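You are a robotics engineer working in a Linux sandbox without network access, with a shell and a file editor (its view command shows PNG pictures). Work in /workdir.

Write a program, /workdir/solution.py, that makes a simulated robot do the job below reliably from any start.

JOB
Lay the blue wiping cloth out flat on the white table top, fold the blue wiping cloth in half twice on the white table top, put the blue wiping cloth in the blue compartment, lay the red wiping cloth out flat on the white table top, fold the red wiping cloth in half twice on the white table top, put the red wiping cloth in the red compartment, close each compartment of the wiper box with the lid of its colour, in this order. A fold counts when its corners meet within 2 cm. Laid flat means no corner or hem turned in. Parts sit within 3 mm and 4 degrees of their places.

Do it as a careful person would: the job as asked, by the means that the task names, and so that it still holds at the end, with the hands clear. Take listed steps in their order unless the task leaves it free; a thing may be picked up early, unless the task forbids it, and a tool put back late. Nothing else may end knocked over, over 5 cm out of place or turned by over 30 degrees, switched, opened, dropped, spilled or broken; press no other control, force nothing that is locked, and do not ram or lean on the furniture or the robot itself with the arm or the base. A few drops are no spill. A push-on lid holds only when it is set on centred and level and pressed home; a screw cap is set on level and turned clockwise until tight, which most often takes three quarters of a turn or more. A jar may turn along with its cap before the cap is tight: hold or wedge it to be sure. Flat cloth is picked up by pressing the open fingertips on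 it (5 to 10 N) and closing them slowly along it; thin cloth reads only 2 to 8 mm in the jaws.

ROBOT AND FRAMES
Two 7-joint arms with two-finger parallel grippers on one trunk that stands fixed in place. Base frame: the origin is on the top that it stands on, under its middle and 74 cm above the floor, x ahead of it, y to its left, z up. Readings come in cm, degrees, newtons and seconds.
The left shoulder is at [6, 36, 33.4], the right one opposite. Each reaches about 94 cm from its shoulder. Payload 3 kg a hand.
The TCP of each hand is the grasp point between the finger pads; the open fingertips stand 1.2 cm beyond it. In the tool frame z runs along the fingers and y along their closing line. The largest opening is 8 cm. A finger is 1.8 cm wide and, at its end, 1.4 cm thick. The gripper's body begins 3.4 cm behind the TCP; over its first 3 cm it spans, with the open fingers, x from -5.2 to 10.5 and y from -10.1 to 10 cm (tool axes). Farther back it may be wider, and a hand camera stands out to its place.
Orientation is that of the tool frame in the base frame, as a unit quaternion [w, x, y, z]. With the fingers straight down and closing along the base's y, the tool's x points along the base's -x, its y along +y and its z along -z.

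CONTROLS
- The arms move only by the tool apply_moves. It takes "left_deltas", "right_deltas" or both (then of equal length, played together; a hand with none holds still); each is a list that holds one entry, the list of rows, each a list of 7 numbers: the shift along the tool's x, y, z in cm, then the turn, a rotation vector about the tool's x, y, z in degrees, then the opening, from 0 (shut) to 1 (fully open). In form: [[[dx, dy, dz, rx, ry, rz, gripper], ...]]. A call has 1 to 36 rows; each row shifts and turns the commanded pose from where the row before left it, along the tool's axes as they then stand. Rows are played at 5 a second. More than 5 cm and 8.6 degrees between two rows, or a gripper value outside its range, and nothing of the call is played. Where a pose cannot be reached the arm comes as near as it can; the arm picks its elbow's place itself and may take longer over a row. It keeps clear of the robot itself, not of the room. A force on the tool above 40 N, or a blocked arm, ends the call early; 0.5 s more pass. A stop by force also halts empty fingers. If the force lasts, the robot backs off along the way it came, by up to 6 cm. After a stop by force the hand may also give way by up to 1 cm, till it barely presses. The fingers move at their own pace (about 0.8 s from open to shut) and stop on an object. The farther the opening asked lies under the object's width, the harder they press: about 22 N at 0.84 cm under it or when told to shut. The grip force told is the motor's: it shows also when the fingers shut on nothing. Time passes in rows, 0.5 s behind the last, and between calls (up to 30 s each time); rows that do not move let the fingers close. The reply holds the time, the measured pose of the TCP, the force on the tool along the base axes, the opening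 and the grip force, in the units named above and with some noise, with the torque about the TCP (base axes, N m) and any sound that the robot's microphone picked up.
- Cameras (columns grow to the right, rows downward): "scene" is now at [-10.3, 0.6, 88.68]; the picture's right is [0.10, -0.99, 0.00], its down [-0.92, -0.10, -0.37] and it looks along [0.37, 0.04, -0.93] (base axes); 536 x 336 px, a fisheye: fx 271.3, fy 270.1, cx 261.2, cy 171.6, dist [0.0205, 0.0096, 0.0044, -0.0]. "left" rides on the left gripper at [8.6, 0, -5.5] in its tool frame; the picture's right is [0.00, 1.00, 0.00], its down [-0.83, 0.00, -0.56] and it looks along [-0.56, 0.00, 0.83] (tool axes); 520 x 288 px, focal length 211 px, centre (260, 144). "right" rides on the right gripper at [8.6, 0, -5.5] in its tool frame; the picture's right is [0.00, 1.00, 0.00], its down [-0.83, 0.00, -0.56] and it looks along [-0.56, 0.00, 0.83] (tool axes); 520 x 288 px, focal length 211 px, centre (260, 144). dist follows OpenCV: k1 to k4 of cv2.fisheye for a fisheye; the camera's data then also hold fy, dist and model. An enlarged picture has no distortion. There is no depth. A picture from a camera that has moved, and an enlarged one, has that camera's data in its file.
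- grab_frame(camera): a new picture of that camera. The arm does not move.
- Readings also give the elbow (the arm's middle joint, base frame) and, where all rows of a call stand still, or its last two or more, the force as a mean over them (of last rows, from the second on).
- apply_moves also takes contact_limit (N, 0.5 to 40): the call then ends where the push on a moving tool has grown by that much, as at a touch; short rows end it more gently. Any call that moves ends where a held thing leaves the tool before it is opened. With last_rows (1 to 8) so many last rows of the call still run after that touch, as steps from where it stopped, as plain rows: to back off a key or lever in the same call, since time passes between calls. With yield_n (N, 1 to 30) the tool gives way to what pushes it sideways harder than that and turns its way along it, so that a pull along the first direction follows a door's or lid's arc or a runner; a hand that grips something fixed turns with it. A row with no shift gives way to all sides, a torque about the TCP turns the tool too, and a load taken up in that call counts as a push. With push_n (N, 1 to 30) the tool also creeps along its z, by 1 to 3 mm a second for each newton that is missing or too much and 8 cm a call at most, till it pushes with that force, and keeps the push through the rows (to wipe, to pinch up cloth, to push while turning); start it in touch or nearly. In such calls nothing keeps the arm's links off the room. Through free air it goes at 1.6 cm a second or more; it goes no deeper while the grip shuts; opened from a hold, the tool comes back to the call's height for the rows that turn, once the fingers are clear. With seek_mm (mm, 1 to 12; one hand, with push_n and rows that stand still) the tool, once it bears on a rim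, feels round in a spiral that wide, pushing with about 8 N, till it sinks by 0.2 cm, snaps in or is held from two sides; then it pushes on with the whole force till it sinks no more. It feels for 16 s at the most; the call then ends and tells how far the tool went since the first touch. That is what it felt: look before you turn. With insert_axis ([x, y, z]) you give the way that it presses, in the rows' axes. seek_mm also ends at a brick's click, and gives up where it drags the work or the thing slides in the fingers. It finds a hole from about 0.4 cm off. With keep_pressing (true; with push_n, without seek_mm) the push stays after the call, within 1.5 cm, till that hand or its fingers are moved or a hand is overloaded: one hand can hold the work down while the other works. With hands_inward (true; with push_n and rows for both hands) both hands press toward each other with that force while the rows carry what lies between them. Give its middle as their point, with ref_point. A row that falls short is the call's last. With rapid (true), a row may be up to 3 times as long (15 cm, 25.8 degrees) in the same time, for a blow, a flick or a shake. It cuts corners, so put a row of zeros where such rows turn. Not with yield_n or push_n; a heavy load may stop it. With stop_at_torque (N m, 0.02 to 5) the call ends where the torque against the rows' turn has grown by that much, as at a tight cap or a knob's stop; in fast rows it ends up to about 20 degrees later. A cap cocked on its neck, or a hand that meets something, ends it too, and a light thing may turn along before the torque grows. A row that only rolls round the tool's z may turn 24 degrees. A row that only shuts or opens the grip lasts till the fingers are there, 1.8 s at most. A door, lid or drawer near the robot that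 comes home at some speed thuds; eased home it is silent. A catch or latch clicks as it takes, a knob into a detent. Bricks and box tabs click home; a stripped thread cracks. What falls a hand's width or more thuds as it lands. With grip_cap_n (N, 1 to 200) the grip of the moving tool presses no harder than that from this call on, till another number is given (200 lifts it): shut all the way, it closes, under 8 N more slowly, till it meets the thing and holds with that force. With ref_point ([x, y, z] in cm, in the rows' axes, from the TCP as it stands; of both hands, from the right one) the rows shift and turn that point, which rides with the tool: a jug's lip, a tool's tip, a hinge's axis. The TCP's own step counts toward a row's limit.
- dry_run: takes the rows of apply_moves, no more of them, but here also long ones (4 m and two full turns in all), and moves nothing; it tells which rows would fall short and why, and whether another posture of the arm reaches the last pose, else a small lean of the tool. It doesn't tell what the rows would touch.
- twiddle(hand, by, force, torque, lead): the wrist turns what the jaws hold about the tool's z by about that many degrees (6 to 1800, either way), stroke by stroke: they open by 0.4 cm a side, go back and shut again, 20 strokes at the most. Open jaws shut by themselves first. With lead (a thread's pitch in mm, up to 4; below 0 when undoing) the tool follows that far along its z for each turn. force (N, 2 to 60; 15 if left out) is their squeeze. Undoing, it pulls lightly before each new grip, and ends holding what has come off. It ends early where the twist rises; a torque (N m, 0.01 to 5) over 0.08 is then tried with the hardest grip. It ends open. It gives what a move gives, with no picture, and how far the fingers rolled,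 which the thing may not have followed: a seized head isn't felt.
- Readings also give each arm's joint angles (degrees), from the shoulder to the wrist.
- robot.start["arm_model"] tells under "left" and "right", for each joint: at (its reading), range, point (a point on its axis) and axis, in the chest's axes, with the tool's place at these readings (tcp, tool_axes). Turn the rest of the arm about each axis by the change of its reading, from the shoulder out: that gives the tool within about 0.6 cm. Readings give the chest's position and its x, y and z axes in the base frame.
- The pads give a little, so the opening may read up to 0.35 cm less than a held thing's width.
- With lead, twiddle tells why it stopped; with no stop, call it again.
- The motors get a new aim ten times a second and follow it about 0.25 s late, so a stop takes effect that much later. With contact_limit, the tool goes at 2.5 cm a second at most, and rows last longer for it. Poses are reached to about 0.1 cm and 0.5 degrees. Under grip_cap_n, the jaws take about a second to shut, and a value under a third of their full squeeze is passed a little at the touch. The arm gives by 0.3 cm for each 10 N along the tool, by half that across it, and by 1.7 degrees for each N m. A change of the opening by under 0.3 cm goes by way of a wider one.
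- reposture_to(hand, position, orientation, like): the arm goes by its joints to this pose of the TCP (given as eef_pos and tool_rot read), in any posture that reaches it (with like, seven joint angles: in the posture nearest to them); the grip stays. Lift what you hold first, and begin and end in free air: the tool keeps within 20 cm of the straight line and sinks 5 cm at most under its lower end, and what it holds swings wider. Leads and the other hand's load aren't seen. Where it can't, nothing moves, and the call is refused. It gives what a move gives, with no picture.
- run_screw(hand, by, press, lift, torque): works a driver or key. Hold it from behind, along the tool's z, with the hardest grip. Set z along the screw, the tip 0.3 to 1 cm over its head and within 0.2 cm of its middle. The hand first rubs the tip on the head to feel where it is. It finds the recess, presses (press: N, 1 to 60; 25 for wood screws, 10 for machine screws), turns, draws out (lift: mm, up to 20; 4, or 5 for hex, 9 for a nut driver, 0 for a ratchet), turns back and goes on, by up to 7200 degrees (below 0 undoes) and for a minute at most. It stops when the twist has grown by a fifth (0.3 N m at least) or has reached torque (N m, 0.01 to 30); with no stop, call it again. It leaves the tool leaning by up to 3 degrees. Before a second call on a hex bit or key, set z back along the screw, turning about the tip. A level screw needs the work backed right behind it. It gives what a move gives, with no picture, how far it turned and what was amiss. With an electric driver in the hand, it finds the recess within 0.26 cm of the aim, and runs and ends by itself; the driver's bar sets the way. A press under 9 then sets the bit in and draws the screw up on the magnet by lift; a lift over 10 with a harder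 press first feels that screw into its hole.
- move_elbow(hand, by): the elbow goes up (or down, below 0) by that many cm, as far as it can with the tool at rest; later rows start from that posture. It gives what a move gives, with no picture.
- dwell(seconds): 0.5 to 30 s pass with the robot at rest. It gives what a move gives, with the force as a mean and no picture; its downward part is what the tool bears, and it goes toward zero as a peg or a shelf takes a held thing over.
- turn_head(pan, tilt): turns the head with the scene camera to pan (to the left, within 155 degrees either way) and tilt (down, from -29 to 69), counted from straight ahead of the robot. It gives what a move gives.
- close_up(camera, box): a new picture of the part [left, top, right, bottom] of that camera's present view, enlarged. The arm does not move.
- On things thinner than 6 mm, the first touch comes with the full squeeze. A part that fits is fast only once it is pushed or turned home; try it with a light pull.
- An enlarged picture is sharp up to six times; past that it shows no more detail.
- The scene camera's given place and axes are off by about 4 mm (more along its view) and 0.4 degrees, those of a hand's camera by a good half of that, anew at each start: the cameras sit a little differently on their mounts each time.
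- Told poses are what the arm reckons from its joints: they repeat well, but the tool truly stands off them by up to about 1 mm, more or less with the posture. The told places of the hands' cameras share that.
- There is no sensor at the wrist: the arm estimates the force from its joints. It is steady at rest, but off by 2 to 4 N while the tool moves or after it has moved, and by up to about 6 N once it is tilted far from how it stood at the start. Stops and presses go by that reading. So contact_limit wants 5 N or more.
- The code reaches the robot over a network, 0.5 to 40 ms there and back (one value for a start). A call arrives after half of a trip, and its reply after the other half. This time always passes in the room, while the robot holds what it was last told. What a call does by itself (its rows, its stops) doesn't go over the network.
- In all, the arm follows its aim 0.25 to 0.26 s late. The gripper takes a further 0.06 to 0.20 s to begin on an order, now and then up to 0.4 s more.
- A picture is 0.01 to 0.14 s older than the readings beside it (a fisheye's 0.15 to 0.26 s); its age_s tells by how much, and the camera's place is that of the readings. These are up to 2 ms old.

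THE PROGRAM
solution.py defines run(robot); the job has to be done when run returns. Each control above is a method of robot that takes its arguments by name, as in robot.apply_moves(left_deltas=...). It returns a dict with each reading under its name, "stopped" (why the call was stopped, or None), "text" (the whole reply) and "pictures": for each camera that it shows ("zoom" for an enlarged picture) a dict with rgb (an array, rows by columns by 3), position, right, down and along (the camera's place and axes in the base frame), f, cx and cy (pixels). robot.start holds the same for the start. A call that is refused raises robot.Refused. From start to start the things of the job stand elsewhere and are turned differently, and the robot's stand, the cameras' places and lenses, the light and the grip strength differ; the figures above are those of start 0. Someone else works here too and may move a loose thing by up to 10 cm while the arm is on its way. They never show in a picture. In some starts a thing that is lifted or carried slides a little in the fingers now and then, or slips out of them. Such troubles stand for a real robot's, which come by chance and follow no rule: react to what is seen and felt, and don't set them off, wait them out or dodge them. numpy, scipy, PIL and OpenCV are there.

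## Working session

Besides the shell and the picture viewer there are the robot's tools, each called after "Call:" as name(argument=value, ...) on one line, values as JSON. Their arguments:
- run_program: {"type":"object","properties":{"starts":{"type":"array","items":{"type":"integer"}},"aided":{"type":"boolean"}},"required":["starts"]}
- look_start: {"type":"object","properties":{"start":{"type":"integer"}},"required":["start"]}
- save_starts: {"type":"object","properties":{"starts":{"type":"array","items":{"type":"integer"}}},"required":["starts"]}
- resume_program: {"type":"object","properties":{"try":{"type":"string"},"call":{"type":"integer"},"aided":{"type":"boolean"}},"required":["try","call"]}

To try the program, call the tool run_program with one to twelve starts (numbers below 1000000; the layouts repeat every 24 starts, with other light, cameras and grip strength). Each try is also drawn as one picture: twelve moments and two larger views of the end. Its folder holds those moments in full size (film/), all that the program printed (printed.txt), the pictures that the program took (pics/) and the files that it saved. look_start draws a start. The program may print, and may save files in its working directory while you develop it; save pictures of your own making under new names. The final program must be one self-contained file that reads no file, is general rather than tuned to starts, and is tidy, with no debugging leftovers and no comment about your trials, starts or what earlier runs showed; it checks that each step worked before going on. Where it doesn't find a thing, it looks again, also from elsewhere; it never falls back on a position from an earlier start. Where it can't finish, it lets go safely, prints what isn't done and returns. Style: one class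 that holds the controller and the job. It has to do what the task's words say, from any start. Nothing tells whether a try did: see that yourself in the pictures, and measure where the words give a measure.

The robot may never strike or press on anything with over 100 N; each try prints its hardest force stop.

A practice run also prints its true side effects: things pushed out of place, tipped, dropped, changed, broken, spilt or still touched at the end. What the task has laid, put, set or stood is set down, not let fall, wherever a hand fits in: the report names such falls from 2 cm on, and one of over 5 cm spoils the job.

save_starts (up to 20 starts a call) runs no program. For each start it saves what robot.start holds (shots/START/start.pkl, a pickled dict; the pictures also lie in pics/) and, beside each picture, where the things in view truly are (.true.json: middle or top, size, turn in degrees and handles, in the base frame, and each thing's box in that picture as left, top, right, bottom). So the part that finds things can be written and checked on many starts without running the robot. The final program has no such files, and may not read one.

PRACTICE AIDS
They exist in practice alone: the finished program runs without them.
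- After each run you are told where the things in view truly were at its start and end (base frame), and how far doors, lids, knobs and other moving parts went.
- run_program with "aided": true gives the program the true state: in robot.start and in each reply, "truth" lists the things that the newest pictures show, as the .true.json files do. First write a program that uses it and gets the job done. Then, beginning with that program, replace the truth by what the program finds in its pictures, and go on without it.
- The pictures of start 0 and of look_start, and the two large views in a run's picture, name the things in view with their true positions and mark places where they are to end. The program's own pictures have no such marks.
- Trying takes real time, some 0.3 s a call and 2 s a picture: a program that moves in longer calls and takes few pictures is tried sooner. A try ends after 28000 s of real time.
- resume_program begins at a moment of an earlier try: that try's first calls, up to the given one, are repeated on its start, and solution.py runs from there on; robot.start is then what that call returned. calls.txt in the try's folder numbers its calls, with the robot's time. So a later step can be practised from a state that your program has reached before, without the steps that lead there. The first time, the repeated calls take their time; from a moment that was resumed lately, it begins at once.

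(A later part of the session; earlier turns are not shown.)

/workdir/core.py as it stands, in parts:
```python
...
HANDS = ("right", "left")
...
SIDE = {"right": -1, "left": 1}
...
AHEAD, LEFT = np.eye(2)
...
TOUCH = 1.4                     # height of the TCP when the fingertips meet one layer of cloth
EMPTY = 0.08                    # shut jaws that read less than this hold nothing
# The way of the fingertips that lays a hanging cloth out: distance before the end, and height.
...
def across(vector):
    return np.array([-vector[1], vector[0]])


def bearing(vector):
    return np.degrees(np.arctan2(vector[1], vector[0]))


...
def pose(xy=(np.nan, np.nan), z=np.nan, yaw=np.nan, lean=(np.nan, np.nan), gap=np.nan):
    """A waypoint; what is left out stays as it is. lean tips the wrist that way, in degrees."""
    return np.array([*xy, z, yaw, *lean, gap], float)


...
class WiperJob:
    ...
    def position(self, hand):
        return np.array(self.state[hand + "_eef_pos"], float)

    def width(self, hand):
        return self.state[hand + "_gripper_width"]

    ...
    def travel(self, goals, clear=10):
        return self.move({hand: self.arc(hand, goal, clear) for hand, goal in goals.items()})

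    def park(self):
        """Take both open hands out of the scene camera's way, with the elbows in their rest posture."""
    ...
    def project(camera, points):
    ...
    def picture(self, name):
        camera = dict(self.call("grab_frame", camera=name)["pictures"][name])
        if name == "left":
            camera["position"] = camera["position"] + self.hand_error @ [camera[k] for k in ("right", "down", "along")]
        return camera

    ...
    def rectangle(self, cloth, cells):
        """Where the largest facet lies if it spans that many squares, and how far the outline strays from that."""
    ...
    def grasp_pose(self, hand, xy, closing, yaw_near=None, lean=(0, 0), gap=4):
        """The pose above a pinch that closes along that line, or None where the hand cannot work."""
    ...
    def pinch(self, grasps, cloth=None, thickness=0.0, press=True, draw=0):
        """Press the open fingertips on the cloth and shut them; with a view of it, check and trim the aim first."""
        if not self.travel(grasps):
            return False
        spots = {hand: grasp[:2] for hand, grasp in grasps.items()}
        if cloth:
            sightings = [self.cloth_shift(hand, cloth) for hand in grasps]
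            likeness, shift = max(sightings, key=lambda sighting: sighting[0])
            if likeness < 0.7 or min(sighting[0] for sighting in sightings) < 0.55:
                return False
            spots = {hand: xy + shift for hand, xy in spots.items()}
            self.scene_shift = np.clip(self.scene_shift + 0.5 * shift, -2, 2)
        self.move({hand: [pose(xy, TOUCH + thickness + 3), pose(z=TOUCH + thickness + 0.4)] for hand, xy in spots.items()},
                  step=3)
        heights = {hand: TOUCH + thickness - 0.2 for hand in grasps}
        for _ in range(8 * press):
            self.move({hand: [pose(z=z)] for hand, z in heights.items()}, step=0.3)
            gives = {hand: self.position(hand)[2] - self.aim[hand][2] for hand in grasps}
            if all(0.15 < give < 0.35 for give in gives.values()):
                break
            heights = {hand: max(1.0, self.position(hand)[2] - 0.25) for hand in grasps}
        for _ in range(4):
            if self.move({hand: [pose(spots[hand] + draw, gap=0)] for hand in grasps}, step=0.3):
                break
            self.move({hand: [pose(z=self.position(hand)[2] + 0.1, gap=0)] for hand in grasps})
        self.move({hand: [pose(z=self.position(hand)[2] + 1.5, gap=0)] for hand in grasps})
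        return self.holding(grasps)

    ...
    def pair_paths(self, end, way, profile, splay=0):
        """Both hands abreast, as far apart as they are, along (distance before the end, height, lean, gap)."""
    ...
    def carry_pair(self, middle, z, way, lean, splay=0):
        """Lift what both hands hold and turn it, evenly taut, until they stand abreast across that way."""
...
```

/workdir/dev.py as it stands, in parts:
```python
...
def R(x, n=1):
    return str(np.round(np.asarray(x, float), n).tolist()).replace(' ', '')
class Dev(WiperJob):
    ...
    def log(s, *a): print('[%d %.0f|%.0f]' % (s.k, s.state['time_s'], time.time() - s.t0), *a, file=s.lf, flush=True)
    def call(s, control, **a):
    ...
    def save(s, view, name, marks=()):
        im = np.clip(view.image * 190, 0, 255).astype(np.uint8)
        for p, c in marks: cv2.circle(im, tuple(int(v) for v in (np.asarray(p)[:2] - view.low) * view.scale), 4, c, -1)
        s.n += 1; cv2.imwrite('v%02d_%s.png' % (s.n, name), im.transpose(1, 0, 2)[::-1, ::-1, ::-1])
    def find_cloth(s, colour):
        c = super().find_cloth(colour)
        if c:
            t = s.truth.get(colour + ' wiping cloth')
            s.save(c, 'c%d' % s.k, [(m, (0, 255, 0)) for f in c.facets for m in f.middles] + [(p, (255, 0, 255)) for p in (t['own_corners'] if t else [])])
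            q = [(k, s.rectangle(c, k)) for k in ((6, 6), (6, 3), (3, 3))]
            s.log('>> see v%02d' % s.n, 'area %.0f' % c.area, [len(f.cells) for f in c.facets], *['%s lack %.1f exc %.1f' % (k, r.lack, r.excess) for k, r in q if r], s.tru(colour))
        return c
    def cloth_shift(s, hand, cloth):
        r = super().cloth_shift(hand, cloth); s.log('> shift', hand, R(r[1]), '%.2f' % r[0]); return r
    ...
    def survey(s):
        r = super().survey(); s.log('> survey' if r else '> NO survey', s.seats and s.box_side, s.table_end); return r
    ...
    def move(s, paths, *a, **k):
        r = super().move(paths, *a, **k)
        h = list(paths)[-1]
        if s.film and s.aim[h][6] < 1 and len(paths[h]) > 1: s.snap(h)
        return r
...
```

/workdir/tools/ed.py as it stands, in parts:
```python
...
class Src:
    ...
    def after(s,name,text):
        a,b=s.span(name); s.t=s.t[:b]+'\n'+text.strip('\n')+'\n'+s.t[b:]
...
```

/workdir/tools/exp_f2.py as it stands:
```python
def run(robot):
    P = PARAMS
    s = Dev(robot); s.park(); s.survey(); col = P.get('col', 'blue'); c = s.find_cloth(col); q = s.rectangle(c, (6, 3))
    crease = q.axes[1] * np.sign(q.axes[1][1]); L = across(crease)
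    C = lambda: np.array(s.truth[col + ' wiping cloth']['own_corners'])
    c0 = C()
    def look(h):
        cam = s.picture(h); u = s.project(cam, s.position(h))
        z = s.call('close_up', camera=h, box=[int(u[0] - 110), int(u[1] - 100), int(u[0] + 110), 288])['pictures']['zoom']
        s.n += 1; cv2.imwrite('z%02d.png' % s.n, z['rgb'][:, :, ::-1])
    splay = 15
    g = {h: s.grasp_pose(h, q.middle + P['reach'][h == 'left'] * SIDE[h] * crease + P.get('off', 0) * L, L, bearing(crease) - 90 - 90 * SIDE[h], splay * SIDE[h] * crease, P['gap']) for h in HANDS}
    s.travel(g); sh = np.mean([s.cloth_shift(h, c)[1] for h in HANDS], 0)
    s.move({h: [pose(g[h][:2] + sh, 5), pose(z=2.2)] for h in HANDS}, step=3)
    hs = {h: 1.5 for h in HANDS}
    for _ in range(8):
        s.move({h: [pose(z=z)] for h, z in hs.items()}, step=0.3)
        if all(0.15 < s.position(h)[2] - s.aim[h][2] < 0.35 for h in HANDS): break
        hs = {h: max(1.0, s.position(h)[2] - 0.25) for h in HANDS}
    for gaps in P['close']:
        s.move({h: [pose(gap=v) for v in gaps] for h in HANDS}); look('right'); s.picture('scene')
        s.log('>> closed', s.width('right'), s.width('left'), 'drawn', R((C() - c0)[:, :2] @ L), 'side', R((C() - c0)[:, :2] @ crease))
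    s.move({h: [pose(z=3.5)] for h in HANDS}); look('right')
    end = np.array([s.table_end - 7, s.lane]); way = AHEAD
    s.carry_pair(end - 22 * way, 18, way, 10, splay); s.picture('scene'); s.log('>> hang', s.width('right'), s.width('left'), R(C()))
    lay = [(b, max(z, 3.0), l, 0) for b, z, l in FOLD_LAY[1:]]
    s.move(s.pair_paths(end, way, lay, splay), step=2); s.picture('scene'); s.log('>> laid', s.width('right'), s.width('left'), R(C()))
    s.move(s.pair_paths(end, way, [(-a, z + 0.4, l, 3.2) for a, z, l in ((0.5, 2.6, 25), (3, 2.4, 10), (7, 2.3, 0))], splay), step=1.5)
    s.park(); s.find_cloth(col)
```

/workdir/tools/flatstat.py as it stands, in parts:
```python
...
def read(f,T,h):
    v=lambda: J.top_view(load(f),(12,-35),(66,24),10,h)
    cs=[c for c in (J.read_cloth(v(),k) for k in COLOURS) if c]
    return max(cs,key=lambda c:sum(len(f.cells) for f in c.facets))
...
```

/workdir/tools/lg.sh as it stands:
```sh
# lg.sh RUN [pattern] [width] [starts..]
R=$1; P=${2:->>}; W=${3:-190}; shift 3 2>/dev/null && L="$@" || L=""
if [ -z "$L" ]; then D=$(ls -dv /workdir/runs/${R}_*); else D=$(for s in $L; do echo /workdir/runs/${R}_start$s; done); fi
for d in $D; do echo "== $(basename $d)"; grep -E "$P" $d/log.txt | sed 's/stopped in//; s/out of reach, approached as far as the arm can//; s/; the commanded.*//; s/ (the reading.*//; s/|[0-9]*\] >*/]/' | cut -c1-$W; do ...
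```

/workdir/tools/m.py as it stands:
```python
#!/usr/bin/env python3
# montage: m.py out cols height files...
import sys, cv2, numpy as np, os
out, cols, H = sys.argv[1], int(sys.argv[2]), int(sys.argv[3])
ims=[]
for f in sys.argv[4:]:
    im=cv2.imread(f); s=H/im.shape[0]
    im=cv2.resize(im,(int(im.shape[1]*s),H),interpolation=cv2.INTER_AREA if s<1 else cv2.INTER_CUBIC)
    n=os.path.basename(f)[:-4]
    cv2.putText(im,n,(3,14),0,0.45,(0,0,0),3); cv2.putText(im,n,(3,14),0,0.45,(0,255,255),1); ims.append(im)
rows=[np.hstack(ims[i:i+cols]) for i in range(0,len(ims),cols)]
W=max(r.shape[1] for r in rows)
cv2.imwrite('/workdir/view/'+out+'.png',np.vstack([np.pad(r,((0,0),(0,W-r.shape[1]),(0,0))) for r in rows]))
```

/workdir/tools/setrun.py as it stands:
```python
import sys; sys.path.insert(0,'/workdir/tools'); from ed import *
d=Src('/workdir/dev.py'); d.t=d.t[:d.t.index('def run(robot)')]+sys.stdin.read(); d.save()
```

```bash
cd /workdir; bash tools/lg.sh 032 '>>' 210; python3 tools/m.py a 4 330 runs/032_start7/z*.png runs/032_start7/v05*; head -5 runs/031_start4/calls.txt | cut -c1-200; ls runs/031_start4
```

```text
== 032_start7
[4 138] see v01 area 426 [18] (6, 3) lack 0.7 exc 0.3 open 0.51 top 1.2 pair 0.4 all 29.7 [[48.3,-16.2,0.5],[25.7,3.1,0.1],[25.6,2.9,0.2],[47.9,-16.2,0.7]]
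[14 150] closed 2.93 2.93 drawn [1.5,-1.6,-1.5,1.6] side [-0.2,0.0,0.1,-0.2]
[18 162] closed 0.34 0.68 drawn [3.2,-2.4,-2.6,3.4] side [-0.8,0.2,0.2,-0.6]
[23 167] hang 0.34 0.38 [[32.8,-8.0,3.2],[32.0,-6.1,2.9],[30.3,-8.8,5.5],[34.5,-9.1,5.2]]
[25 171] laid 0.34 0.38 [[41.7,-8.7,0.1],[40.5,-6.5,0.4],[42.5,-8.9,0.6],[43.3,-9.5,0.1]]
[30 179] see v05 area 228 [6] open 0.27 top 2.0 pair 2.6 all 4.1 [[41.8,-8.7,0.1],[40.5,-6.5,0.4],[42.6,-8.8,0.6],[43.3,-9.5,0.1]]
1 1.2 s turn_head
2 5.1 s apply_moves
3 5.1 s grab_frame
4 9.8 s apply_moves
5 9.8 s grab_frame
calls.txt
film
film.png
log.txt
pics
printed.txt
solution.py
v01_c4.png
```

View /workdir/view/a.png

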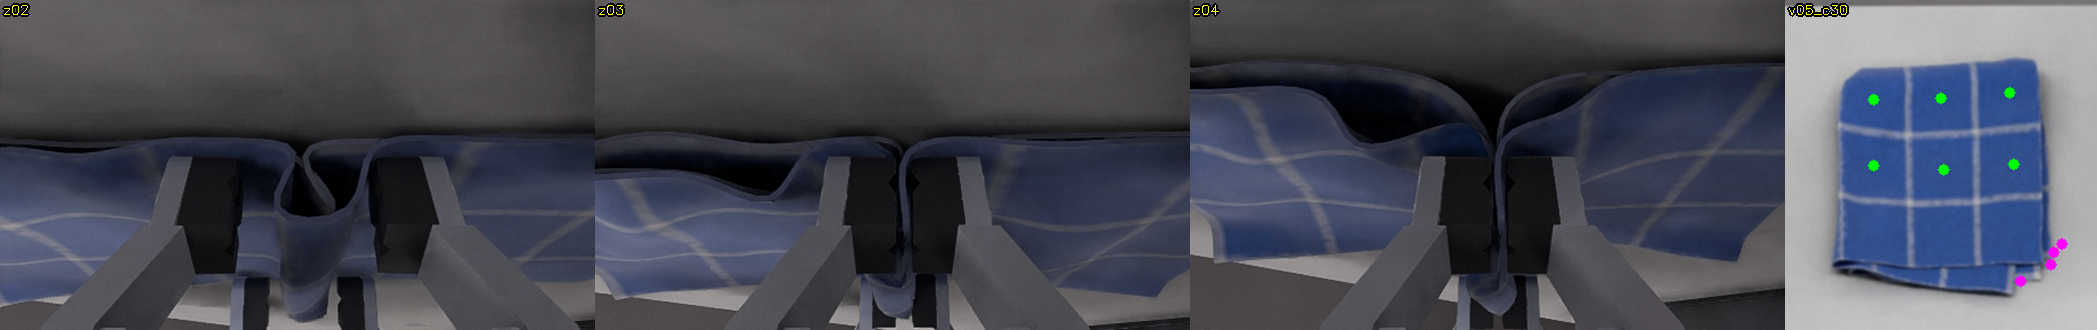

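```bash
cd /workdir && python3 - <<'EOF'
t=open('tools/exp_f2.py').read()
t=t.replace("""    s.move({h: [pose(z=3.5)] for h in HANDS}); look('right')
""","""    for z in P.get('looks', ()): s.move({h: [pose(z=z)] for h in HANDS}, step=2); look('right')
""").replace("splay); s.picture('scene'); s.log('>> hang'","splay); look('right'); s.log('>> hang'").replace("look('right'); s.picture('scene')","look('right')").replace("s.picture('scene'); s.log('>> laid'","s.log('>> laid'")
t=t.replace("""        cam = s.picture(h); u = s.project(cam, s.position(h))
        z = s.call('close_up', camera=h, box=[int(u[0] - 110), int(u[1] - 100), int(u[0] + 110), 288])""","""        z = s.call('close_up', camera=h, box=[180, 90, 340, 288])""")
open('tools/exp_f2.py','w').write(t)
EOF
sed "s/PARAMS/dict(gap=5,reach=(6.2,6.2),close=[[4.5,4,3.5,3,2.5,2,1.5,1,0.5,0]],looks=(6,11,16))/" tools/exp_f2.py | python3 tools/setrun.py
```

```text
(no output)
```

Call:
resume_program(try="026_start7", call=70, aided=true)

```text
start 7: the program ran to its end; ended at 168 s after 25 calls; force stops 0; side effects: none; picture: runs/033_start7/film.png
truly, at the start (base frame, cm): blue wiping cloth middle [48.4, -18.8, 1.7], its own corners [[48.5, -18.3, 0.1], [43.3, -11.8, 2.5], [46.1, -21.9, 3.9], [55.1, -26.7, 0.1]], 23% lying open; white table top top [19.5, 11.0, 0.0], turned 90.0 degrees; blue compartment top [48.3, 39.0, 0.4], turned 90.0 degrees; red wiping cloth middle [25.3, -14.1, 1.6], its own corners [[24.2, -23.5, 0.1], [27.6, -15.6, 0.1], [33.2, -4.1, 1.4], [15.5, -16.0, 0.3]], 24% lying open; red compartment top [28.7, 39.0, 0.4], turned 90.0 degrees; blue lid middle [17.5, 63.5, 1.8], turned -13.0 degrees; red lid middle [49.3, 62.2, 1.8], turned 87.0 degrees
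truly, at the end (base frame, cm): blue wiping cloth middle [48.9, -1.1, 0.4], its own corners [[41.4, -8.6, 0.3], [41.2, -6.3, 0.5], [41.6, -6.7, 0.7], [42.4, -8.7, 0.1]], 28% lying open; white table top top [19.5, 11.0, 0.0], turned 90.0 degrees; blue compartment top [48.3, 39.0, 0.4], turned 90.0 degrees; red wiping cloth middle [47.2, -43.4, 1.5], its own corners [[41.1, -48.9, 0.1], [42.1, -34.1, 0.3], [57.5, -45.9, 0.6], [40.7, -42.9, 0.3]], 25% lying open; red compartment top [28.7, 39.0, 0.4], turned 90.0 degrees; red lid middle [49.3, 62.2, 1.8], turned 87.0 degrees; wiper box middle [38.5, 39.0, 2.5], turned 90.0 degrees
```

```bash
cd /workdir && sed "s/PARAMS/dict(gap=5,reach=(7.2,6.2),close=[[4.5,4,3.5,3,2.5,2,1.5,1,0.5,0]],looks=(6,11,16))/" tools/exp_f2.py | python3 tools/setrun.py
```

```text
(no output)
```

Call:
resume_program(try="026_start7", call=70, aided=true)

```text
start 7: the program ran to its end; ended at 168 s after 25 calls; force stops 0; side effects: none; picture: runs/034_start7/film.png
truly, at the start (base frame, cm): blue wiping cloth middle [48.4, -18.8, 1.7], its own corners [[48.5, -18.3, 0.1], [43.3, -11.8, 2.5], [46.1, -21.9, 3.9], [55.1, -26.7, 0.1]], 23% lying open; white table top top [19.5, 11.0, 0.0], turned 90.0 degrees; blue compartment top [48.3, 39.0, 0.4], turned 90.0 degrees; red wiping cloth middle [25.3, -14.1, 1.6], its own corners [[24.2, -23.5, 0.1], [27.6, -15.6, 0.1], [33.2, -4.1, 1.4], [15.5, -16.0, 0.3]], 24% lying open; red compartment top [28.7, 39.0, 0.4], turned 90.0 degrees; blue lid middle [17.5, 63.5, 1.8], turned -13.0 degrees; red lid middle [49.3, 62.2, 1.8], turned 87.0 degrees
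truly, at the end (base frame, cm): blue wiping cloth middle [48.4, -1.2, 0.4], its own corners [[41.9, -8.8, 0.1], [40.7, -7.5, 0.1], [41.0, -7.6, 0.6], [44.1, -7.1, 0.1]], 27% lying open; white table top top [19.5, 11.0, 0.0], turned 90.0 degrees; blue compartment top [48.3, 39.0, 0.4], turned 90.0 degrees; red wiping cloth middle [47.2, -43.4, 1.5], its own corners [[41.1, -48.9, 0.1], [42.1, -34.1, 0.3], [57.5, -45.9, 0.6], [40.7, -42.9, 0.3]], 25% lying open; red compartment top [28.7, 39.0, 0.4], turned 90.0 degrees; red lid middle [49.3, 62.2, 1.8], turned 87.0 degrees; wiper box middle [38.5, 39.0, 2.5], turned 90.0 degrees
```

```bash
cd /workdir; for r in 033 034; do bash tools/lg.sh $r '>>' 210 | tail -n +3; done; python3 tools/m.py a 6 330 runs/033_start7/z*.png runs/033_start7/v07* runs/034_start7/z*.png runs/034_start7/v07*
```

```text
[12 151] closed 0.42 0.34 drawn [1.9,-1.6,-1.6,1.9] side [0.1,0.9,1.0,0.2]
[20 158] hang 0.42 0.3 [[32.5,-8.3,3.2],[32.0,-6.2,3.1],[30.8,-7.1,3.6],[34.2,-8.1,4.0]]
[21 161] laid 0.42 0.3 [[41.4,-8.6,0.3],[40.7,-6.8,0.4],[40.8,-7.3,0.5],[42.4,-8.8,0.1]]
[25 168] see v07 area 222 [8] (3, 3) lack 1.0 exc 1.3 open 0.28 top 2.0 pair 1.0 all 2.7 [[41.4,-8.6,0.3],[41.2,-6.3,0.5],[41.6,-6.7,0.7],[42.4,-8.7,0.1]]
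[12 151] closed 0.3 0.84 drawn [1.7,-1.7,-1.7,1.7] side [-0.0,0.3,0.4,0.1]
[20 158] hang 0.3 0.8 [[32.6,-8.5,3.6],[32.1,-7.4,3.3],[31.0,-7.7,4.0],[35.3,-8.4,4.6]]
[21 162] laid 0.3 0.84 [[41.8,-8.8,0.1],[40.7,-7.5,0.1],[40.9,-7.6,0.6],[44.1,-7.1,0.1]]
[25 168] see v07 area 221 [9] (3, 3) lack 0.3 exc 0.7 open 0.27 top 1.9 pair 2.8 all 3.4 [[41.9,-8.8,0.1],[40.7,-7.5,0.1],[41.0,-7.6,0.6],[44.1,-7.1,0.1]]
```

View /workdir/view/a.png

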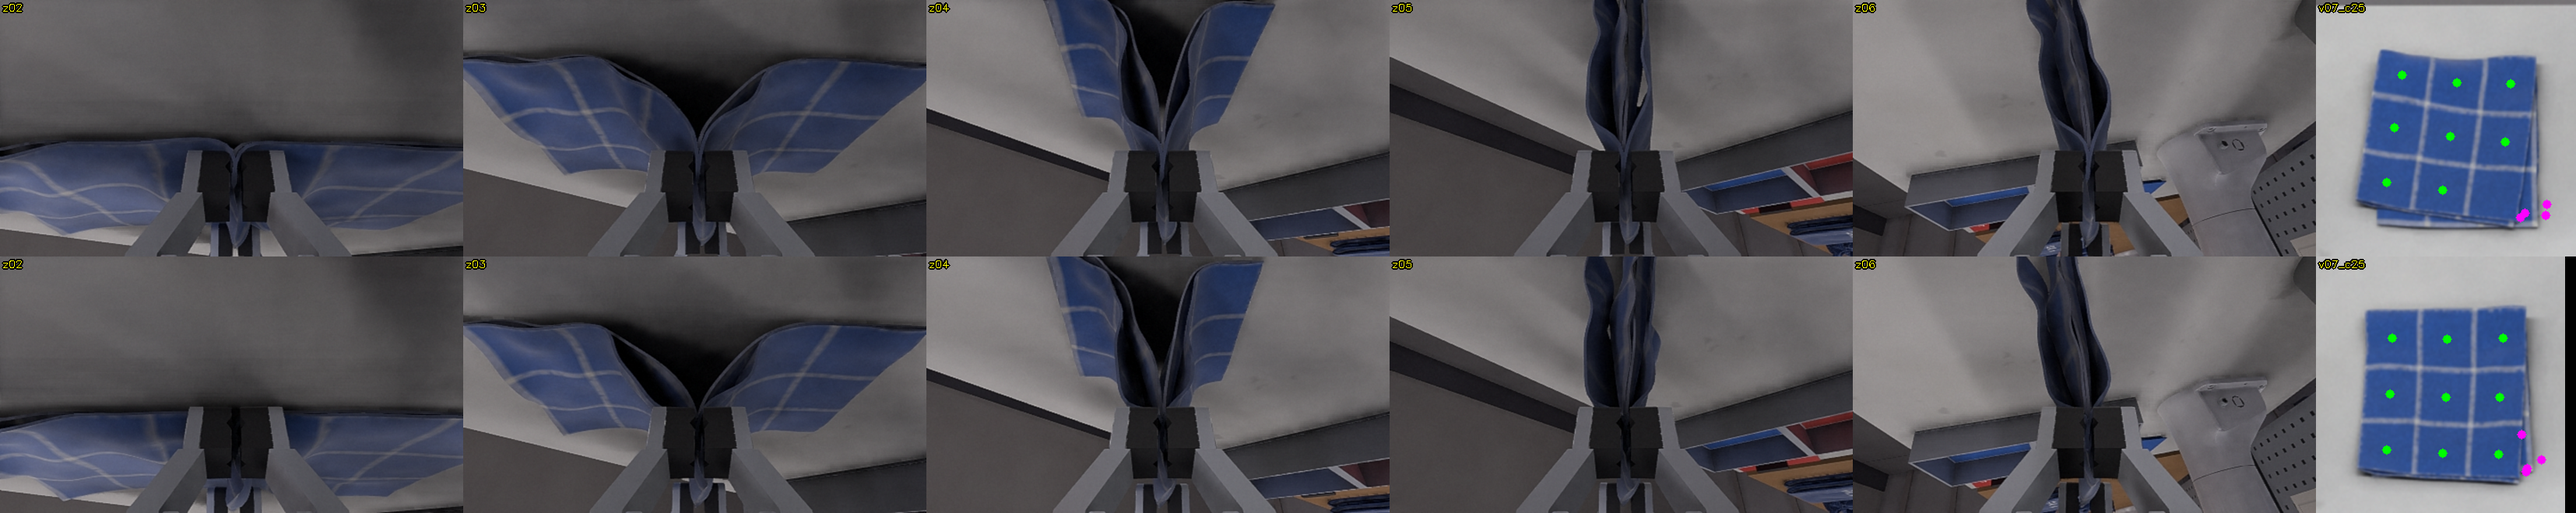

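```bash
cd /workdir && cat > tools/exp_page.py <<'EOF'
def run(robot):
    P = dict(gap=3.6, inside=2.8, reach=(5.4, 6.4), over=0, lean=25, endz=2.9, sweep=2.6, dirn=1); P.update(PARAMS)
    s = Dev(robot); s.park(); s.survey(); col = P.get('col', 'blue'); c = s.find_cloth(col); q = s.rectangle(c, (6, 3))
    crease = q.axes[1] * np.sign(q.axes[1][1]); L = -across(crease) * P['dirn']
    C = lambda: np.array(s.truth[col + ' wiping cloth']['own_corners'])
    c0 = C(); far = c0[np.argsort(c0[:, :2] @ L)[2:]].mean(0)[:2]
    rel = lambda: R(np.c_[(C()[:, :2] - far) @ L, (C()[:, :2] - far) @ crease, C()[:, 2]])
    def look(h='right'):
        z = s.call('close_up', camera=h, box=[150, 100, 370, 288])['pictures']['zoom']
        s.n += 1; cv2.imwrite('z%02d.png' % s.n, z['rgb'][::-1, ::-1, ::-1]); s.log('>>', s.width('right'), s.width('left'), rel())
    splay = 18; end = q.middle - 14.7 * L
    side = {h: P['reach'][h == 'left'] * SIDE[h] * crease for h in HANDS}
    g = {h: s.grasp_pose(h, end + side[h] + (P['inside'] - P['gap'] / 2) * L, L, bearing(crease) - 90 - 90 * SIDE[h], splay * SIDE[h] * crease, P['gap']) for h in HANDS}
    s.travel(g); sh = np.mean([s.cloth_shift(h, c)[1] for h in HANDS], 0); end = end + sh
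    s.move({h: [pose(g[h][:2] + sh, 5), pose(z=2.2)] for h in HANDS}, step=3)
    hs = {h: 1.5 for h in HANDS}
    for _ in range(8):
        s.move({h: [pose(z=z)] for h, z in hs.items()}, step=0.3)
        if all(0.15 < s.position(h)[2] - s.aim[h][2] < 0.35 for h in HANDS): break
        hs = {h: max(1.0, s.position(h)[2] - 0.25) for h in HANDS}
    s.move({h: [pose(end + side[h] + P['inside'] * L, gap=0)] for h in HANDS}, step=0.25); look()
    path = lambda pts: {h: [pose(end + side[h] + a * L, z, lean=l * L + splay * SIDE[h] * crease, gap=gp) for a, z, l, gp in pts] for h in HANDS}
    a0, a1 = P['inside'], 29.4 - P['inside'] + P['over']; ln = P['lean']
    s.move(path([(a0, 2.5, 0, 0), (6, 7, 0, 0), (11, 10, 5, 0), (16, 11, 10, 0)]), step=2); look()
    s.move(path([(21, 9, 20, 0), (a1 - 1.5, 5.5, ln, 0), (a1, P['endz'], ln, 0)]), step=1.5); look()
    s.move(path([(a1 + 0.5, P['endz'] + 0.3, ln, 3.2)]), step=0.3, hold=1); look()
    s.move(path([(a1 + 3, P['sweep'] + 0.2, 10, 3.2), (a1 + 7, P['sweep'], 0, 3.2)]), step=1.2); look()
    s.park(); s.find_cloth(col); s.log('>>', rel())
EOF
sed "s/PARAMS/dict()/" tools/exp_page.py | python3 tools/setrun.py
```

```text
(no output)
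```

Call:
resume_program(try="026_start7", call=70, aided=true)

```text
start 7: the program ran to its end; ended at 165 s after 24 calls; force stops 0; side effects: none; picture: runs/035_start7/film.png
truly, at the start (base frame, cm): blue wiping cloth middle [48.4, -18.8, 1.7], its own corners [[48.5, -18.3, 0.1], [43.3, -11.8, 2.5], [46.1, -21.9, 3.9], [55.1, -26.7, 0.1]], 23% lying open; white table top top [19.5, 11.0, 0.0], turned 90.0 degrees; blue compartment top [48.3, 39.0, 0.4], turned 90.0 degrees; red wiping cloth middle [25.3, -14.1, 1.6], its own corners [[24.2, -23.5, 0.1], [27.6, -15.6, 0.1], [33.2, -4.1, 1.4], [15.5, -16.0, 0.3]], 24% lying open; red compartment top [28.7, 39.0, 0.4], turned 90.0 degrees; blue lid middle [17.5, 63.5, 1.8], turned -13.0 degrees; red lid middle [49.3, 62.2, 1.8], turned 87.0 degrees
truly, at the end (base frame, cm): blue wiping cloth middle [46.4, -5.4, 0.5], its own corners [[47.8, -16.1, 0.5], [43.6, 2.6, 0.7], [46.8, -15.8, 1.8], [47.5, -16.1, 0.6]], 27% lying open; white table top top [19.5, 11.0, 0.0], turned 90.0 degrees; blue compartment top [48.3, 39.0, 0.4], turned 90.0 degrees; red wiping cloth middle [47.2, -43.4, 1.5], its own corners [[41.1, -48.9, 0.1], [42.1, -34.1, 0.3], [57.5, -45.9, 0.6], [40.7, -42.9, 0.3]], 25% lying open; red compartment top [28.7, 39.0, 0.4], turned 90.0 degrees; red lid middle [49.3, 62.2, 1.8], turned 87.0 degrees; wiper box middle [38.5, 39.0, 2.5], turned 90.0 degrees
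```

```bash
cd /workdir; for r in 035; do bash tools/lg.sh $r '>>' 170 | tail -n +3; done; python3 tools/m.py a 6 270 runs/035_start7/z*.png runs/035_start7/v07*
```

```text
[12 148] 0.27 0.27 [[-0.4,-0.1,0.5],[-29.3,0.7,0.1],[-26.7,-0.0,0.2],[-0.7,-0.4,0.7]]
[14 151] 0.27 0.27 [[-0.3,-0.1,0.5],[-21.7,11.0,0.1],[-13.6,-0.1,9.7],[-0.7,-0.3,0.7]]
[16 154] 0.27 0.27 [[-0.3,-0.1,0.5],[-15.9,11.1,0.7],[-3.4,-0.2,1.7],[-0.6,-0.4,0.7]]
[18 155] 3.19 3.15 [[-0.3,-0.1,0.5],[-15.9,11.1,0.6],[-1.6,-0.6,1.9],[-0.5,-0.3,0.6]]
[20 157] 3.19 3.15 [[-0.3,-0.1,0.5],[-15.7,11.3,0.7],[-1.2,-0.5,1.8],[-0.5,-0.3,0.6]]
[24 165] see v07 area 208 [4] open 0.27 top 2.9 pair 18.7 all 19.2 [[47.8,-16.1,0.5],[43.6,2.6,0.7],[46.8,-15.8,1.8],[47.5,-16.1,0.6]]
[24 165] [[-0.3,-0.1,0.5],[-15.7,11.3,0.7],[-1.2,-0.5,1.8],[-0.5,-0.3,0.6]]
```

```bash
cd /workdir; ls runs | tail -3; python3 tools/m.py a 6 270 runs/035_start7/z*.png runs/035_start7/v07*; bash tools/lg.sh 035 '^\[(8|9|10|11) ' 150
```

```text
033_start7
034_start7
035_start7
== 035_start7
[8 144]app r [27.39,3.32,2.32] F [1.0,-0.0,-2.0] w 3.65 q [86,30,-29,151,-32,-19,46]
[8 144]app l [34.94,12.36,2.11] F [-0.0,1.0,1.0] w 3.65 q [4,22,31,154,35,11,-132]
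[9 146]app r [27.49,3.33,1.71] F [2.0,1.0,-0.0] w 3.65 q [86,32,-29,150,-32,-20,46]
[9 146]app l [35.0,12.32,1.62] F [-0.0,1.0,4.0] w 3.65 q [4,23,31,154,35,10,-132]
[10 146]app r [27.48,3.33,1.71] F [1.0,1.0,-0.0] w 3.65 q [86,32,-29,150,-32,-20,46]
[10 146]app l [35.05,12.3,1.59] F [-0.0,1.0,9.0] w 3.65 q [4,23,31,154,35,10,-132]
[11 148]app r [28.83,2.19,1.71] F [1.0,1.0,2.0] w 0.27 q [84,32,-29,150,-33,-21,45]
[11 148]app l [36.34,11.21,1.65] F [1.0,0.0,3.0] w 0.27 q [6,24,29,151,33,11,-130]
```

View /workdir/view/a.png

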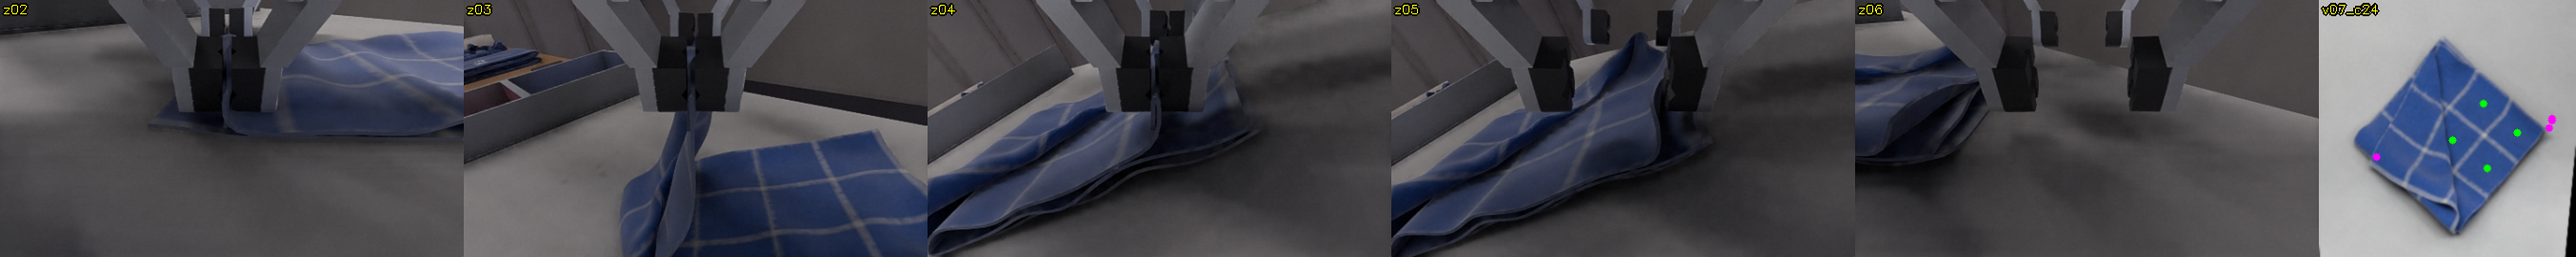

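```bash
cd /workdir && python3 - <<'EOF'
import sys; sys.path.insert(0,'tools'); from ed import *
s=Src()
s.rep("""        heights = {hand: TOUCH + thickness - 0.2 for hand in grasps}
        for _ in range(8 * press):
            self.move({hand: [pose(z=z)] for hand, z in heights.items()}, step=0.3)
            gives = {hand: self.position(hand)[2] - self.aim[hand][2] for hand in grasps}
            if all(0.15 < give < 0.35 for give in gives.values()):
                break
            heights = {hand: max(1.0, self.position(hand)[2] - 0.25) for hand in grasps}
""","""        if press:
            self.press(unloaded)
""")
s.rep("""        self.move({hand: [pose(xy, TOUCH + thickness + 3), pose(z=TOUCH + thickness + 0.4)] for hand, xy in spots.items()},
                  step=3)
""","""        self.move({hand: [pose(xy, TOUCH + thickness + 3), pose(z=TOUCH + thickness + 0.8)] for hand, xy in spots.items()},
                  step=3)
""")
s.rep("self.press(unloaded)","self.press(grasps)")
s.after('pinch','''
    def press(self, hands, force=8):
        """Lower hands that hover just over the cloth until each bears on it with about that force."""
        def load(hand):
            give = self.position(hand)[2] - self.aim[hand][2]
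            return (give / GIVE + self.state[hand + "_wrist_force"][2]) / 2

        unloaded = {hand: np.clip(load(hand), -4, 4) for hand in hands}
        steps = {hand: 0.8 for hand in hands}
        for _ in range(6):
            self.move({hand: [pose(z=max(0.7, self.aim[hand][2] - step))] for hand, step in steps.items()}, step=0.3)
            steps = {hand: (force - load(hand) + unloaded[hand]) * GIVE * 1.2 for hand in hands}
            if all(abs(step) < 0.08 for step in steps.values()):
                break
''')
s.rep("EMPTY = 0.08 ","GIVE = 0.03                     # how far an arm gives along its tool, cm for each newton\nEMPTY = 0.08 ")
s.save()
t=open('tools/exp_page.py').read()
a=t.index("    hs = {h: 1.5"); b=t.index("    s.move({h: [pose(end + side[h] + P['inside']")
t=t[:a]+"    s.press(HANDS, P.get('F', 8))\n"+t[b:]
t=t.replace("pose(z=2.2)","pose(z=2.45)").replace("splay * SIDE[h] * crease, P['gap'])","splay * SIDE[h] * crease - P.get('tip', 0) * L, P['gap'])")
t=t.replace("pose(end + side[h] + P['inside'] * L, gap=0)","pose(end + side[h] + P['inside'] * L, s.aim[h][2] - P['gap'] / 2 * np.radians(P.get('tip', 0)), gap=0)")
open('tools/exp_page.py','w').write(t)
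EOF
sed "s/PARAMS/dict(tip=5,over=0.5)/" tools/exp_page.py | python3 tools/setrun.py
```

```text
(no output)
```

Call:
resume_program(try="026_start7", call=70, aided=true)

```text
start 7: the program ran to its end; ended at 166 s after 25 calls; force stops 1, the hardest at 40 N; side effects: none; picture: runs/036_start7/film.png
truly, at the start (base frame, cm): blue wiping cloth middle [48.4, -18.8, 1.7], its own corners [[48.5, -18.3, 0.1], [43.3, -11.8, 2.5], [46.1, -21.9, 3.9], [55.1, -26.7, 0.1]], 23% lying open; white table top top [19.5, 11.0, 0.0], turned 90.0 degrees; blue compartment top [48.3, 39.0, 0.4], turned 90.0 degrees; red wiping cloth middle [25.3, -14.1, 1.6], its own corners [[24.2, -23.5, 0.1], [27.6, -15.6, 0.1], [33.2, -4.1, 1.4], [15.5, -16.0, 0.3]], 24% lying open; red compartment top [28.7, 39.0, 0.4], turned 90.0 degrees; blue lid middle [17.5, 63.5, 1.8], turned -13.0 degrees; red lid middle [49.3, 62.2, 1.8], turned 87.0 degrees
truly, at the end (base frame, cm): blue wiping cloth middle [43.6, -4.6, 0.6], its own corners [[48.2, -16.2, 0.5], [27.2, 2.9, 1.1], [47.0, -14.9, 2.1], [47.9, -16.3, 0.7]], 38% lying open; white table top top [19.5, 11.0, 0.0], turned 90.0 degrees; blue compartment top [48.3, 39.0, 0.4], turned 90.0 degrees; red wiping cloth middle [47.2, -43.4, 1.5], its own corners [[41.1, -48.9, 0.1], [42.1, -34.1, 0.3], [57.5, -45.9, 0.6], [40.7, -42.9, 0.3]], 25% lying open; red compartment top [28.7, 39.0, 0.4], turned 90.0 degrees; red lid middle [49.3, 62.2, 1.8], turned 87.0 degrees; wiper box middle [38.5, 39.0, 2.5], turned 90.0 degrees
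```

```bash
cd /workdir; cat > tools/pg.sh <<'EOF'
cd /workdir; F=""; for r in "$@"; do bash tools/lg.sh $r '>>' 150 | tail -n +3; F="$F $(ls runs/${r}_*/z*.png) $(ls runs/${r}_*/v*.png | tail -1)"; done; python3 tools/m.py a 6 190 $F
EOF
bash tools/pg.sh 036;  bash tools/lg.sh 036 'app' 70 | sed -n 6,18p
```

```text
[12 149] STOP  row 8 (left hand): the force on the tool passed its limit at 40 N
[13 149] 0.15 0.0 [[0.0,0.0,0.5],[-28.0,0.0,0.1],[-27.1,1.2,1.4],[-0.3,-0.3,0.7]]
[15 152] 0.15 0.0 [[0.0,0.0,0.5],[-28.3,-0.2,0.1],[-13.5,1.1,10.7],[-0.3,-0.3,0.7]]
[17 155] 0.11 0.0 [[0.2,0.1,0.5],[-28.4,0.8,0.9],[-2.5,1.0,2.6],[-0.1,-0.2,0.8]]
[19 156] 3.23 3.19 [[0.1,0.1,0.5],[-28.3,0.8,1.1],[-2.4,0.5,2.9],[-0.1,-0.2,0.7]]
[21 158] 3.23 3.19 [[0.1,0.1,0.5],[-28.3,0.8,1.1],[-1.7,0.3,2.1],[-0.1,-0.2,0.7]]
[25 166] see v07 area 304 [2, 1] open 0.38 top 3.1 pair 26.6 all 28.4 [[48.2,-16.2,0.5],[27.2,2.9,1.1],[47.0,-14.9,2.1],[47.9,-16.3,0.7]]
[25 166] [[0.1,0.1,0.5],[-28.3,0.8,1.1],[-1.7,0.3,2.1],[-0.1,-0.2,0.7]]
[8 144]app r [27.45,3.38,2.62] F [0.0,-1.0,-3.0] w 3.65 q [59,26,-5,13
[8 144]app l [34.95,12.37,2.34] F [0.0,1.0,1.0] w 3.65 q [3,22,36,154,
[9 146]app r [27.45,3.35,1.81] F [2.0,0.0,-2.0] w 3.65 q [55,27,-1,137
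[9 146]app l [34.97,12.34,1.69] F [-1.0,-1.0,4.0] w 3.65 q [3,24,36,15
[10 146]app r [27.45,3.36,1.68] F [1.0,-1.0,2.0] w 3.65 q [53,28,1,137
[10 146]app l [34.98,12.34,1.68] F [-1.0,-1.0,7.0] w 3.65 q [4,24,35,1
[11 147]app r [27.44,3.36,1.66] F [1.0,-3.0,6.0] w 3.61 q [53,28,1,136
[11 147]app l [34.98,12.34,1.68] F [-1.0,-1.0,7.0] w 3.65 q [4,24,35,1
[12 149]app r [28.48,2.58,1.69] F [1.0,-0.0,2.0] w 0.15 q [46,28,6,137
[12 149]app l [36.19,11.41,1.66] F [-1.0,2.0,18.0] w 0.0 q [6,24,32,15
[14 152]app r [38.78,-6.5,10.97] F [0.0,1.0,-1.0] w 0.15 q [-31,23,57,
[14 152]app l [46.29,2.43,10.97] F [0.0,2.0,-2.0] w 0.0 q [23,22,13,12
[16 155]app r [47.08,-13.73,2.87] F [-0.0,1.0,-0.0] w 0.11 q [-48,56,5
```

View /workdir/view/a.png

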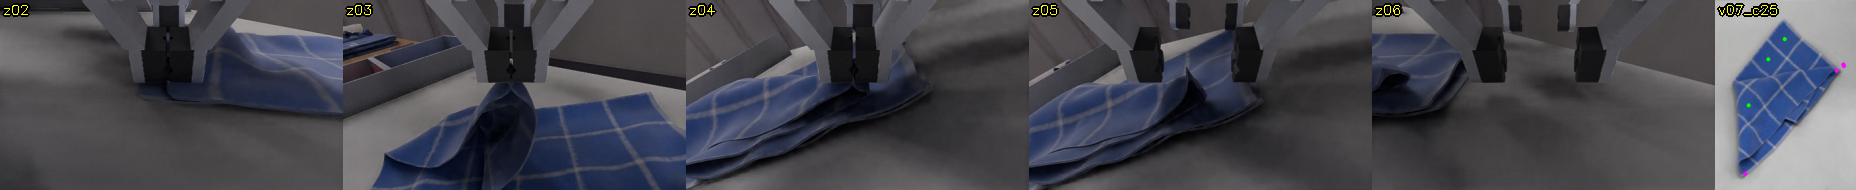

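```bash
cd /workdir && cat > tools/exp_f2.py <<'EOF'
def run(robot):
    P = dict(gap=4, reach=(6.0, 6.0), F=10, rows=8, splay=16, off=0); P.update(PARAMS)
    s = Dev(robot); s.park(); s.survey(); col = P.get('col', 'blue'); c = s.find_cloth(col); q = s.rectangle(c, (6, 3))
    crease = q.axes[1] * np.sign(q.axes[1][1]); L = across(crease)
    C = lambda: np.array(s.truth[col + ' wiping cloth']['own_corners'])
    c0 = C(); splay = P['splay']
    g = {h: s.grasp_pose(h, q.middle + P['reach'][h == 'left'] * SIDE[h] * crease + P['off'] * L, L, bearing(crease) - 90 - 90 * SIDE[h], splay * SIDE[h] * crease, P['gap']) for h in HANDS}
    s.travel(g); sh = np.mean([s.cloth_shift(h, c)[1] for h in HANDS], 0)
    s.move({h: [pose(g[h][:2] + sh, 5), pose(z=2.4)] for h in HANDS}, step=3)
    s.press(HANDS, P['F']); s.log('>> aim', *[R([(s.position(h)[:2] - c0[:, :2].mean(0)) @ L, s.position(h)[2], s.state[h + '_wrist_force'][2]], 2) for h in HANDS])
    s.move({h: [pose(gap=v) for v in np.linspace(P['gap'], 0, P['rows'] + 1)[1:]] for h in HANDS})
    s.log('>> closed', s.width('right'), s.width('left'), 'drawn', R((C() - c0)[:, :2] @ L), 'side', R((C() - c0)[:, :2] @ crease))
    end = np.array([s.table_end, s.lane]); way = AHEAD
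    s.carry_pair(end + 4 * way, 16, way, -5, splay); s.log('>> hang', s.width('right'), s.width('left'), R(C()))
    lay = [(-4, 9, -10, 0), (1, 6, -20, 0), (7, 3.6, -25, 0), (12, 3, -25, 0), (16, 3, -25, 0)]
    s.move(s.pair_paths(end, way, lay, splay), step=2); s.log('>> laid', s.width('right'), s.width('left'), R(C()))
    s.move(s.pair_paths(end, way, [(16 + a, z + 0.4, -l, 3.2) for a, z, l in ((0.5, 2.6, 25), (3, 2.4, 10), (7, 2.3, 0))], splay), step=1.5)
    s.park(); s.find_cloth(col)
EOF
sed "s/PARAMS/dict()/" tools/exp_f2.py | python3 tools/setrun.py
```

```text
(no output)
```

Call:
resume_program(try="026_start7", call=70, aided=true)

```text
start 7: the program ran to its end; ended at 169 s after 19 calls; force stops 0; side effects: none; picture: runs/037_start7/film.png
truly, at the start (base frame, cm): blue wiping cloth middle [48.4, -18.8, 1.7], its own corners [[48.5, -18.3, 0.1], [43.3, -11.8, 2.5], [46.1, -21.9, 3.9], [55.1, -26.7, 0.1]], 23% lying open; white table top top [19.5, 11.0, 0.0], turned 90.0 degrees; blue compartment top [48.3, 39.0, 0.4], turned 90.0 degrees; red wiping cloth middle [25.3, -14.1, 1.6], its own corners [[24.2, -23.5, 0.1], [27.6, -15.6, 0.1], [33.2, -4.1, 1.4], [15.5, -16.0, 0.3]], 24% lying open; red compartment top [28.7, 39.0, 0.4], turned 90.0 degrees; blue lid middle [17.5, 63.5, 1.8], turned -13.0 degrees; red lid middle [49.3, 62.2, 1.8], turned 87.0 degrees
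truly, at the end (base frame, cm): blue wiping cloth middle [54.2, 2.3, 0.7], its own corners [[64.6, 12.2, -1.0], [64.7, 9.0, -1.2], [59.0, -9.1, 0.1], [59.0, -8.3, 0.7]], 37% lying open; white table top top [19.5, 11.0, 0.0], turned 90.0 degrees; blue compartment top [48.3, 39.0, 0.4], turned 90.0 degrees; red wiping cloth middle [47.2, -43.4, 1.5], its own corners [[41.1, -48.9, 0.1], [42.1, -34.1, 0.3], [57.5, -45.9, 0.6], [40.7, -42.9, 0.3]], 25% lying open; red compartment top [28.7, 39.0, 0.4], turned 90.0 degrees; red lid middle [49.3, 62.2, 1.8], turned 87.0 degrees; wiper box middle [38.5, 39.0, 2.5], turned 90.0 degrees
```

```bash
cd /workdir; bash tools/lg.sh 037 '>>' 190 | tail -n +3
```

```text
[10 146] aim [0.09,1.67,7.5] [0.19,1.59,8.9]
[11 150] closed 0.23 0.19 drawn [1.4,-1.7,-1.9,1.7] side [-0.0,0.0,0.1,-0.0]
[12 153] hang 0.23 0.19 [[64.3,9.0,-5.3],[56.9,4.7,0.1],[65.6,-8.8,1.4],[67.7,-8.4,1.7]]
[13 157] laid 0.23 0.19 [[64.6,12.2,-0.9],[64.7,9.0,-1.1],[59.0,-9.1,0.1],[59.0,-8.3,0.7]]
[19 169] see v02 area 288 [8, 1] (3, 3) lack 1.2 exc 4.9 open 0.37 top 2.3 pair 3.2 all 22.1 [[64.6,12.2,-1.0],[64.7,9.0,-1.2],[59.0,-9.1,0.1],[59.0,-8.3,0.7]]
```

```bash
cd /workdir && sed "s/PARAMS/dict(gap=5.2)/" tools/exp_f2.py | python3 tools/setrun.py
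```

```text
(no output)
```

Call:
resume_program(try="026_start7", call=70, aided=true)

```text
start 7: the program ran to its end; ended at 175 s after 20 calls; force stops 0; side effects: none; picture: runs/038_start7/film.png
truly, at the start (base frame, cm): blue wiping cloth middle [48.4, -18.8, 1.7], its own corners [[48.5, -18.3, 0.1], [43.3, -11.8, 2.5], [46.1, -21.9, 3.9], [55.1, -26.7, 0.1]], 23% lying open; white table top top [19.5, 11.0, 0.0], turned 90.0 degrees; blue compartment top [48.3, 39.0, 0.4], turned 90.0 degrees; red wiping cloth middle [25.3, -14.1, 1.6], its own corners [[24.2, -23.5, 0.1], [27.6, -15.6, 0.1], [33.2, -4.1, 1.4], [15.5, -16.0, 0.3]], 24% lying open; red compartment top [28.7, 39.0, 0.4], turned 90.0 degrees; blue lid middle [17.5, 63.5, 1.8], turned -13.0 degrees; red lid middle [49.3, 62.2, 1.8], turned 87.0 degrees
truly, at the end (base frame, cm): blue wiping cloth middle [51.4, -1.0, 0.5], its own corners [[59.1, -8.3, 0.4], [58.9, -6.5, 0.3], [58.3, -7.2, 0.1], [58.6, -8.3, 1.2]], 27% lying open; white table top top [19.5, 11.0, 0.0], turned 90.0 degrees; blue compartment top [48.3, 39.0, 0.4], turned 90.0 degrees; red wiping cloth middle [47.2, -43.4, 1.5], its own corners [[41.1, -48.9, 0.1], [42.1, -34.1, 0.3], [57.5, -45.9, 0.6], [40.7, -42.9, 0.3]], 25% lying open; red compartment top [28.7, 39.0, 0.4], turned 90.0 degrees; red lid middle [49.3, 62.2, 1.8], turned 87.0 degrees; wiper box middle [38.5, 39.0, 2.5], turned 90.0 degrees
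```

```bash
cd /workdir; bash tools/lg.sh 038 '>>' 190 | tail -n +3
```

```text
[11 147] aim [0.06,1.66,10.1] [0.22,1.58,10.1]
[12 155] closed 0.61 0.34 drawn [2.1,-2.0,-2.0,2.1] side [-0.1,0.6,0.8,0.1]
[13 159] hang 0.57 0.34 [[65.7,-8.5,1.2],[65.2,-6.4,1.0],[64.1,-7.3,1.4],[68.0,-8.4,2.3]]
[14 163] laid 0.38 0.34 [[59.2,-8.2,0.4],[59.1,-6.5,0.3],[58.5,-7.1,0.1],[58.8,-8.2,1.2]]
[20 174] see v02 area 211 [8] (3, 3) lack 0.8 exc 1.4 open 0.27 top 1.9 pair 0.9 all 2.0 [[59.1,-8.3,0.4],[58.9,-6.5,0.3],[58.3,-7.2,0.1],[58.6,-8.3,1.2]]
```

```bash
cd /workdir && cat > /tmp/t.py <<'EOF'
import cv2,glob,numpy as np
r=[cv2.imread(glob.glob(f'shots/{i}/pics/*scene.png')[0])[20:130,170:370] for i in range(24)]
cv2.imwrite('view/a.png',np.vstack([np.hstack(r[i:i+8]) for i in (0,8,16)]))
EOF
python3 /tmp/t.py; python3 tools/m.py b 3 300 $(ls runs/036_start7/pics/*right.png | tail -1) $(ls runs/038_start7/v02*)
```

```text
(no output)
```

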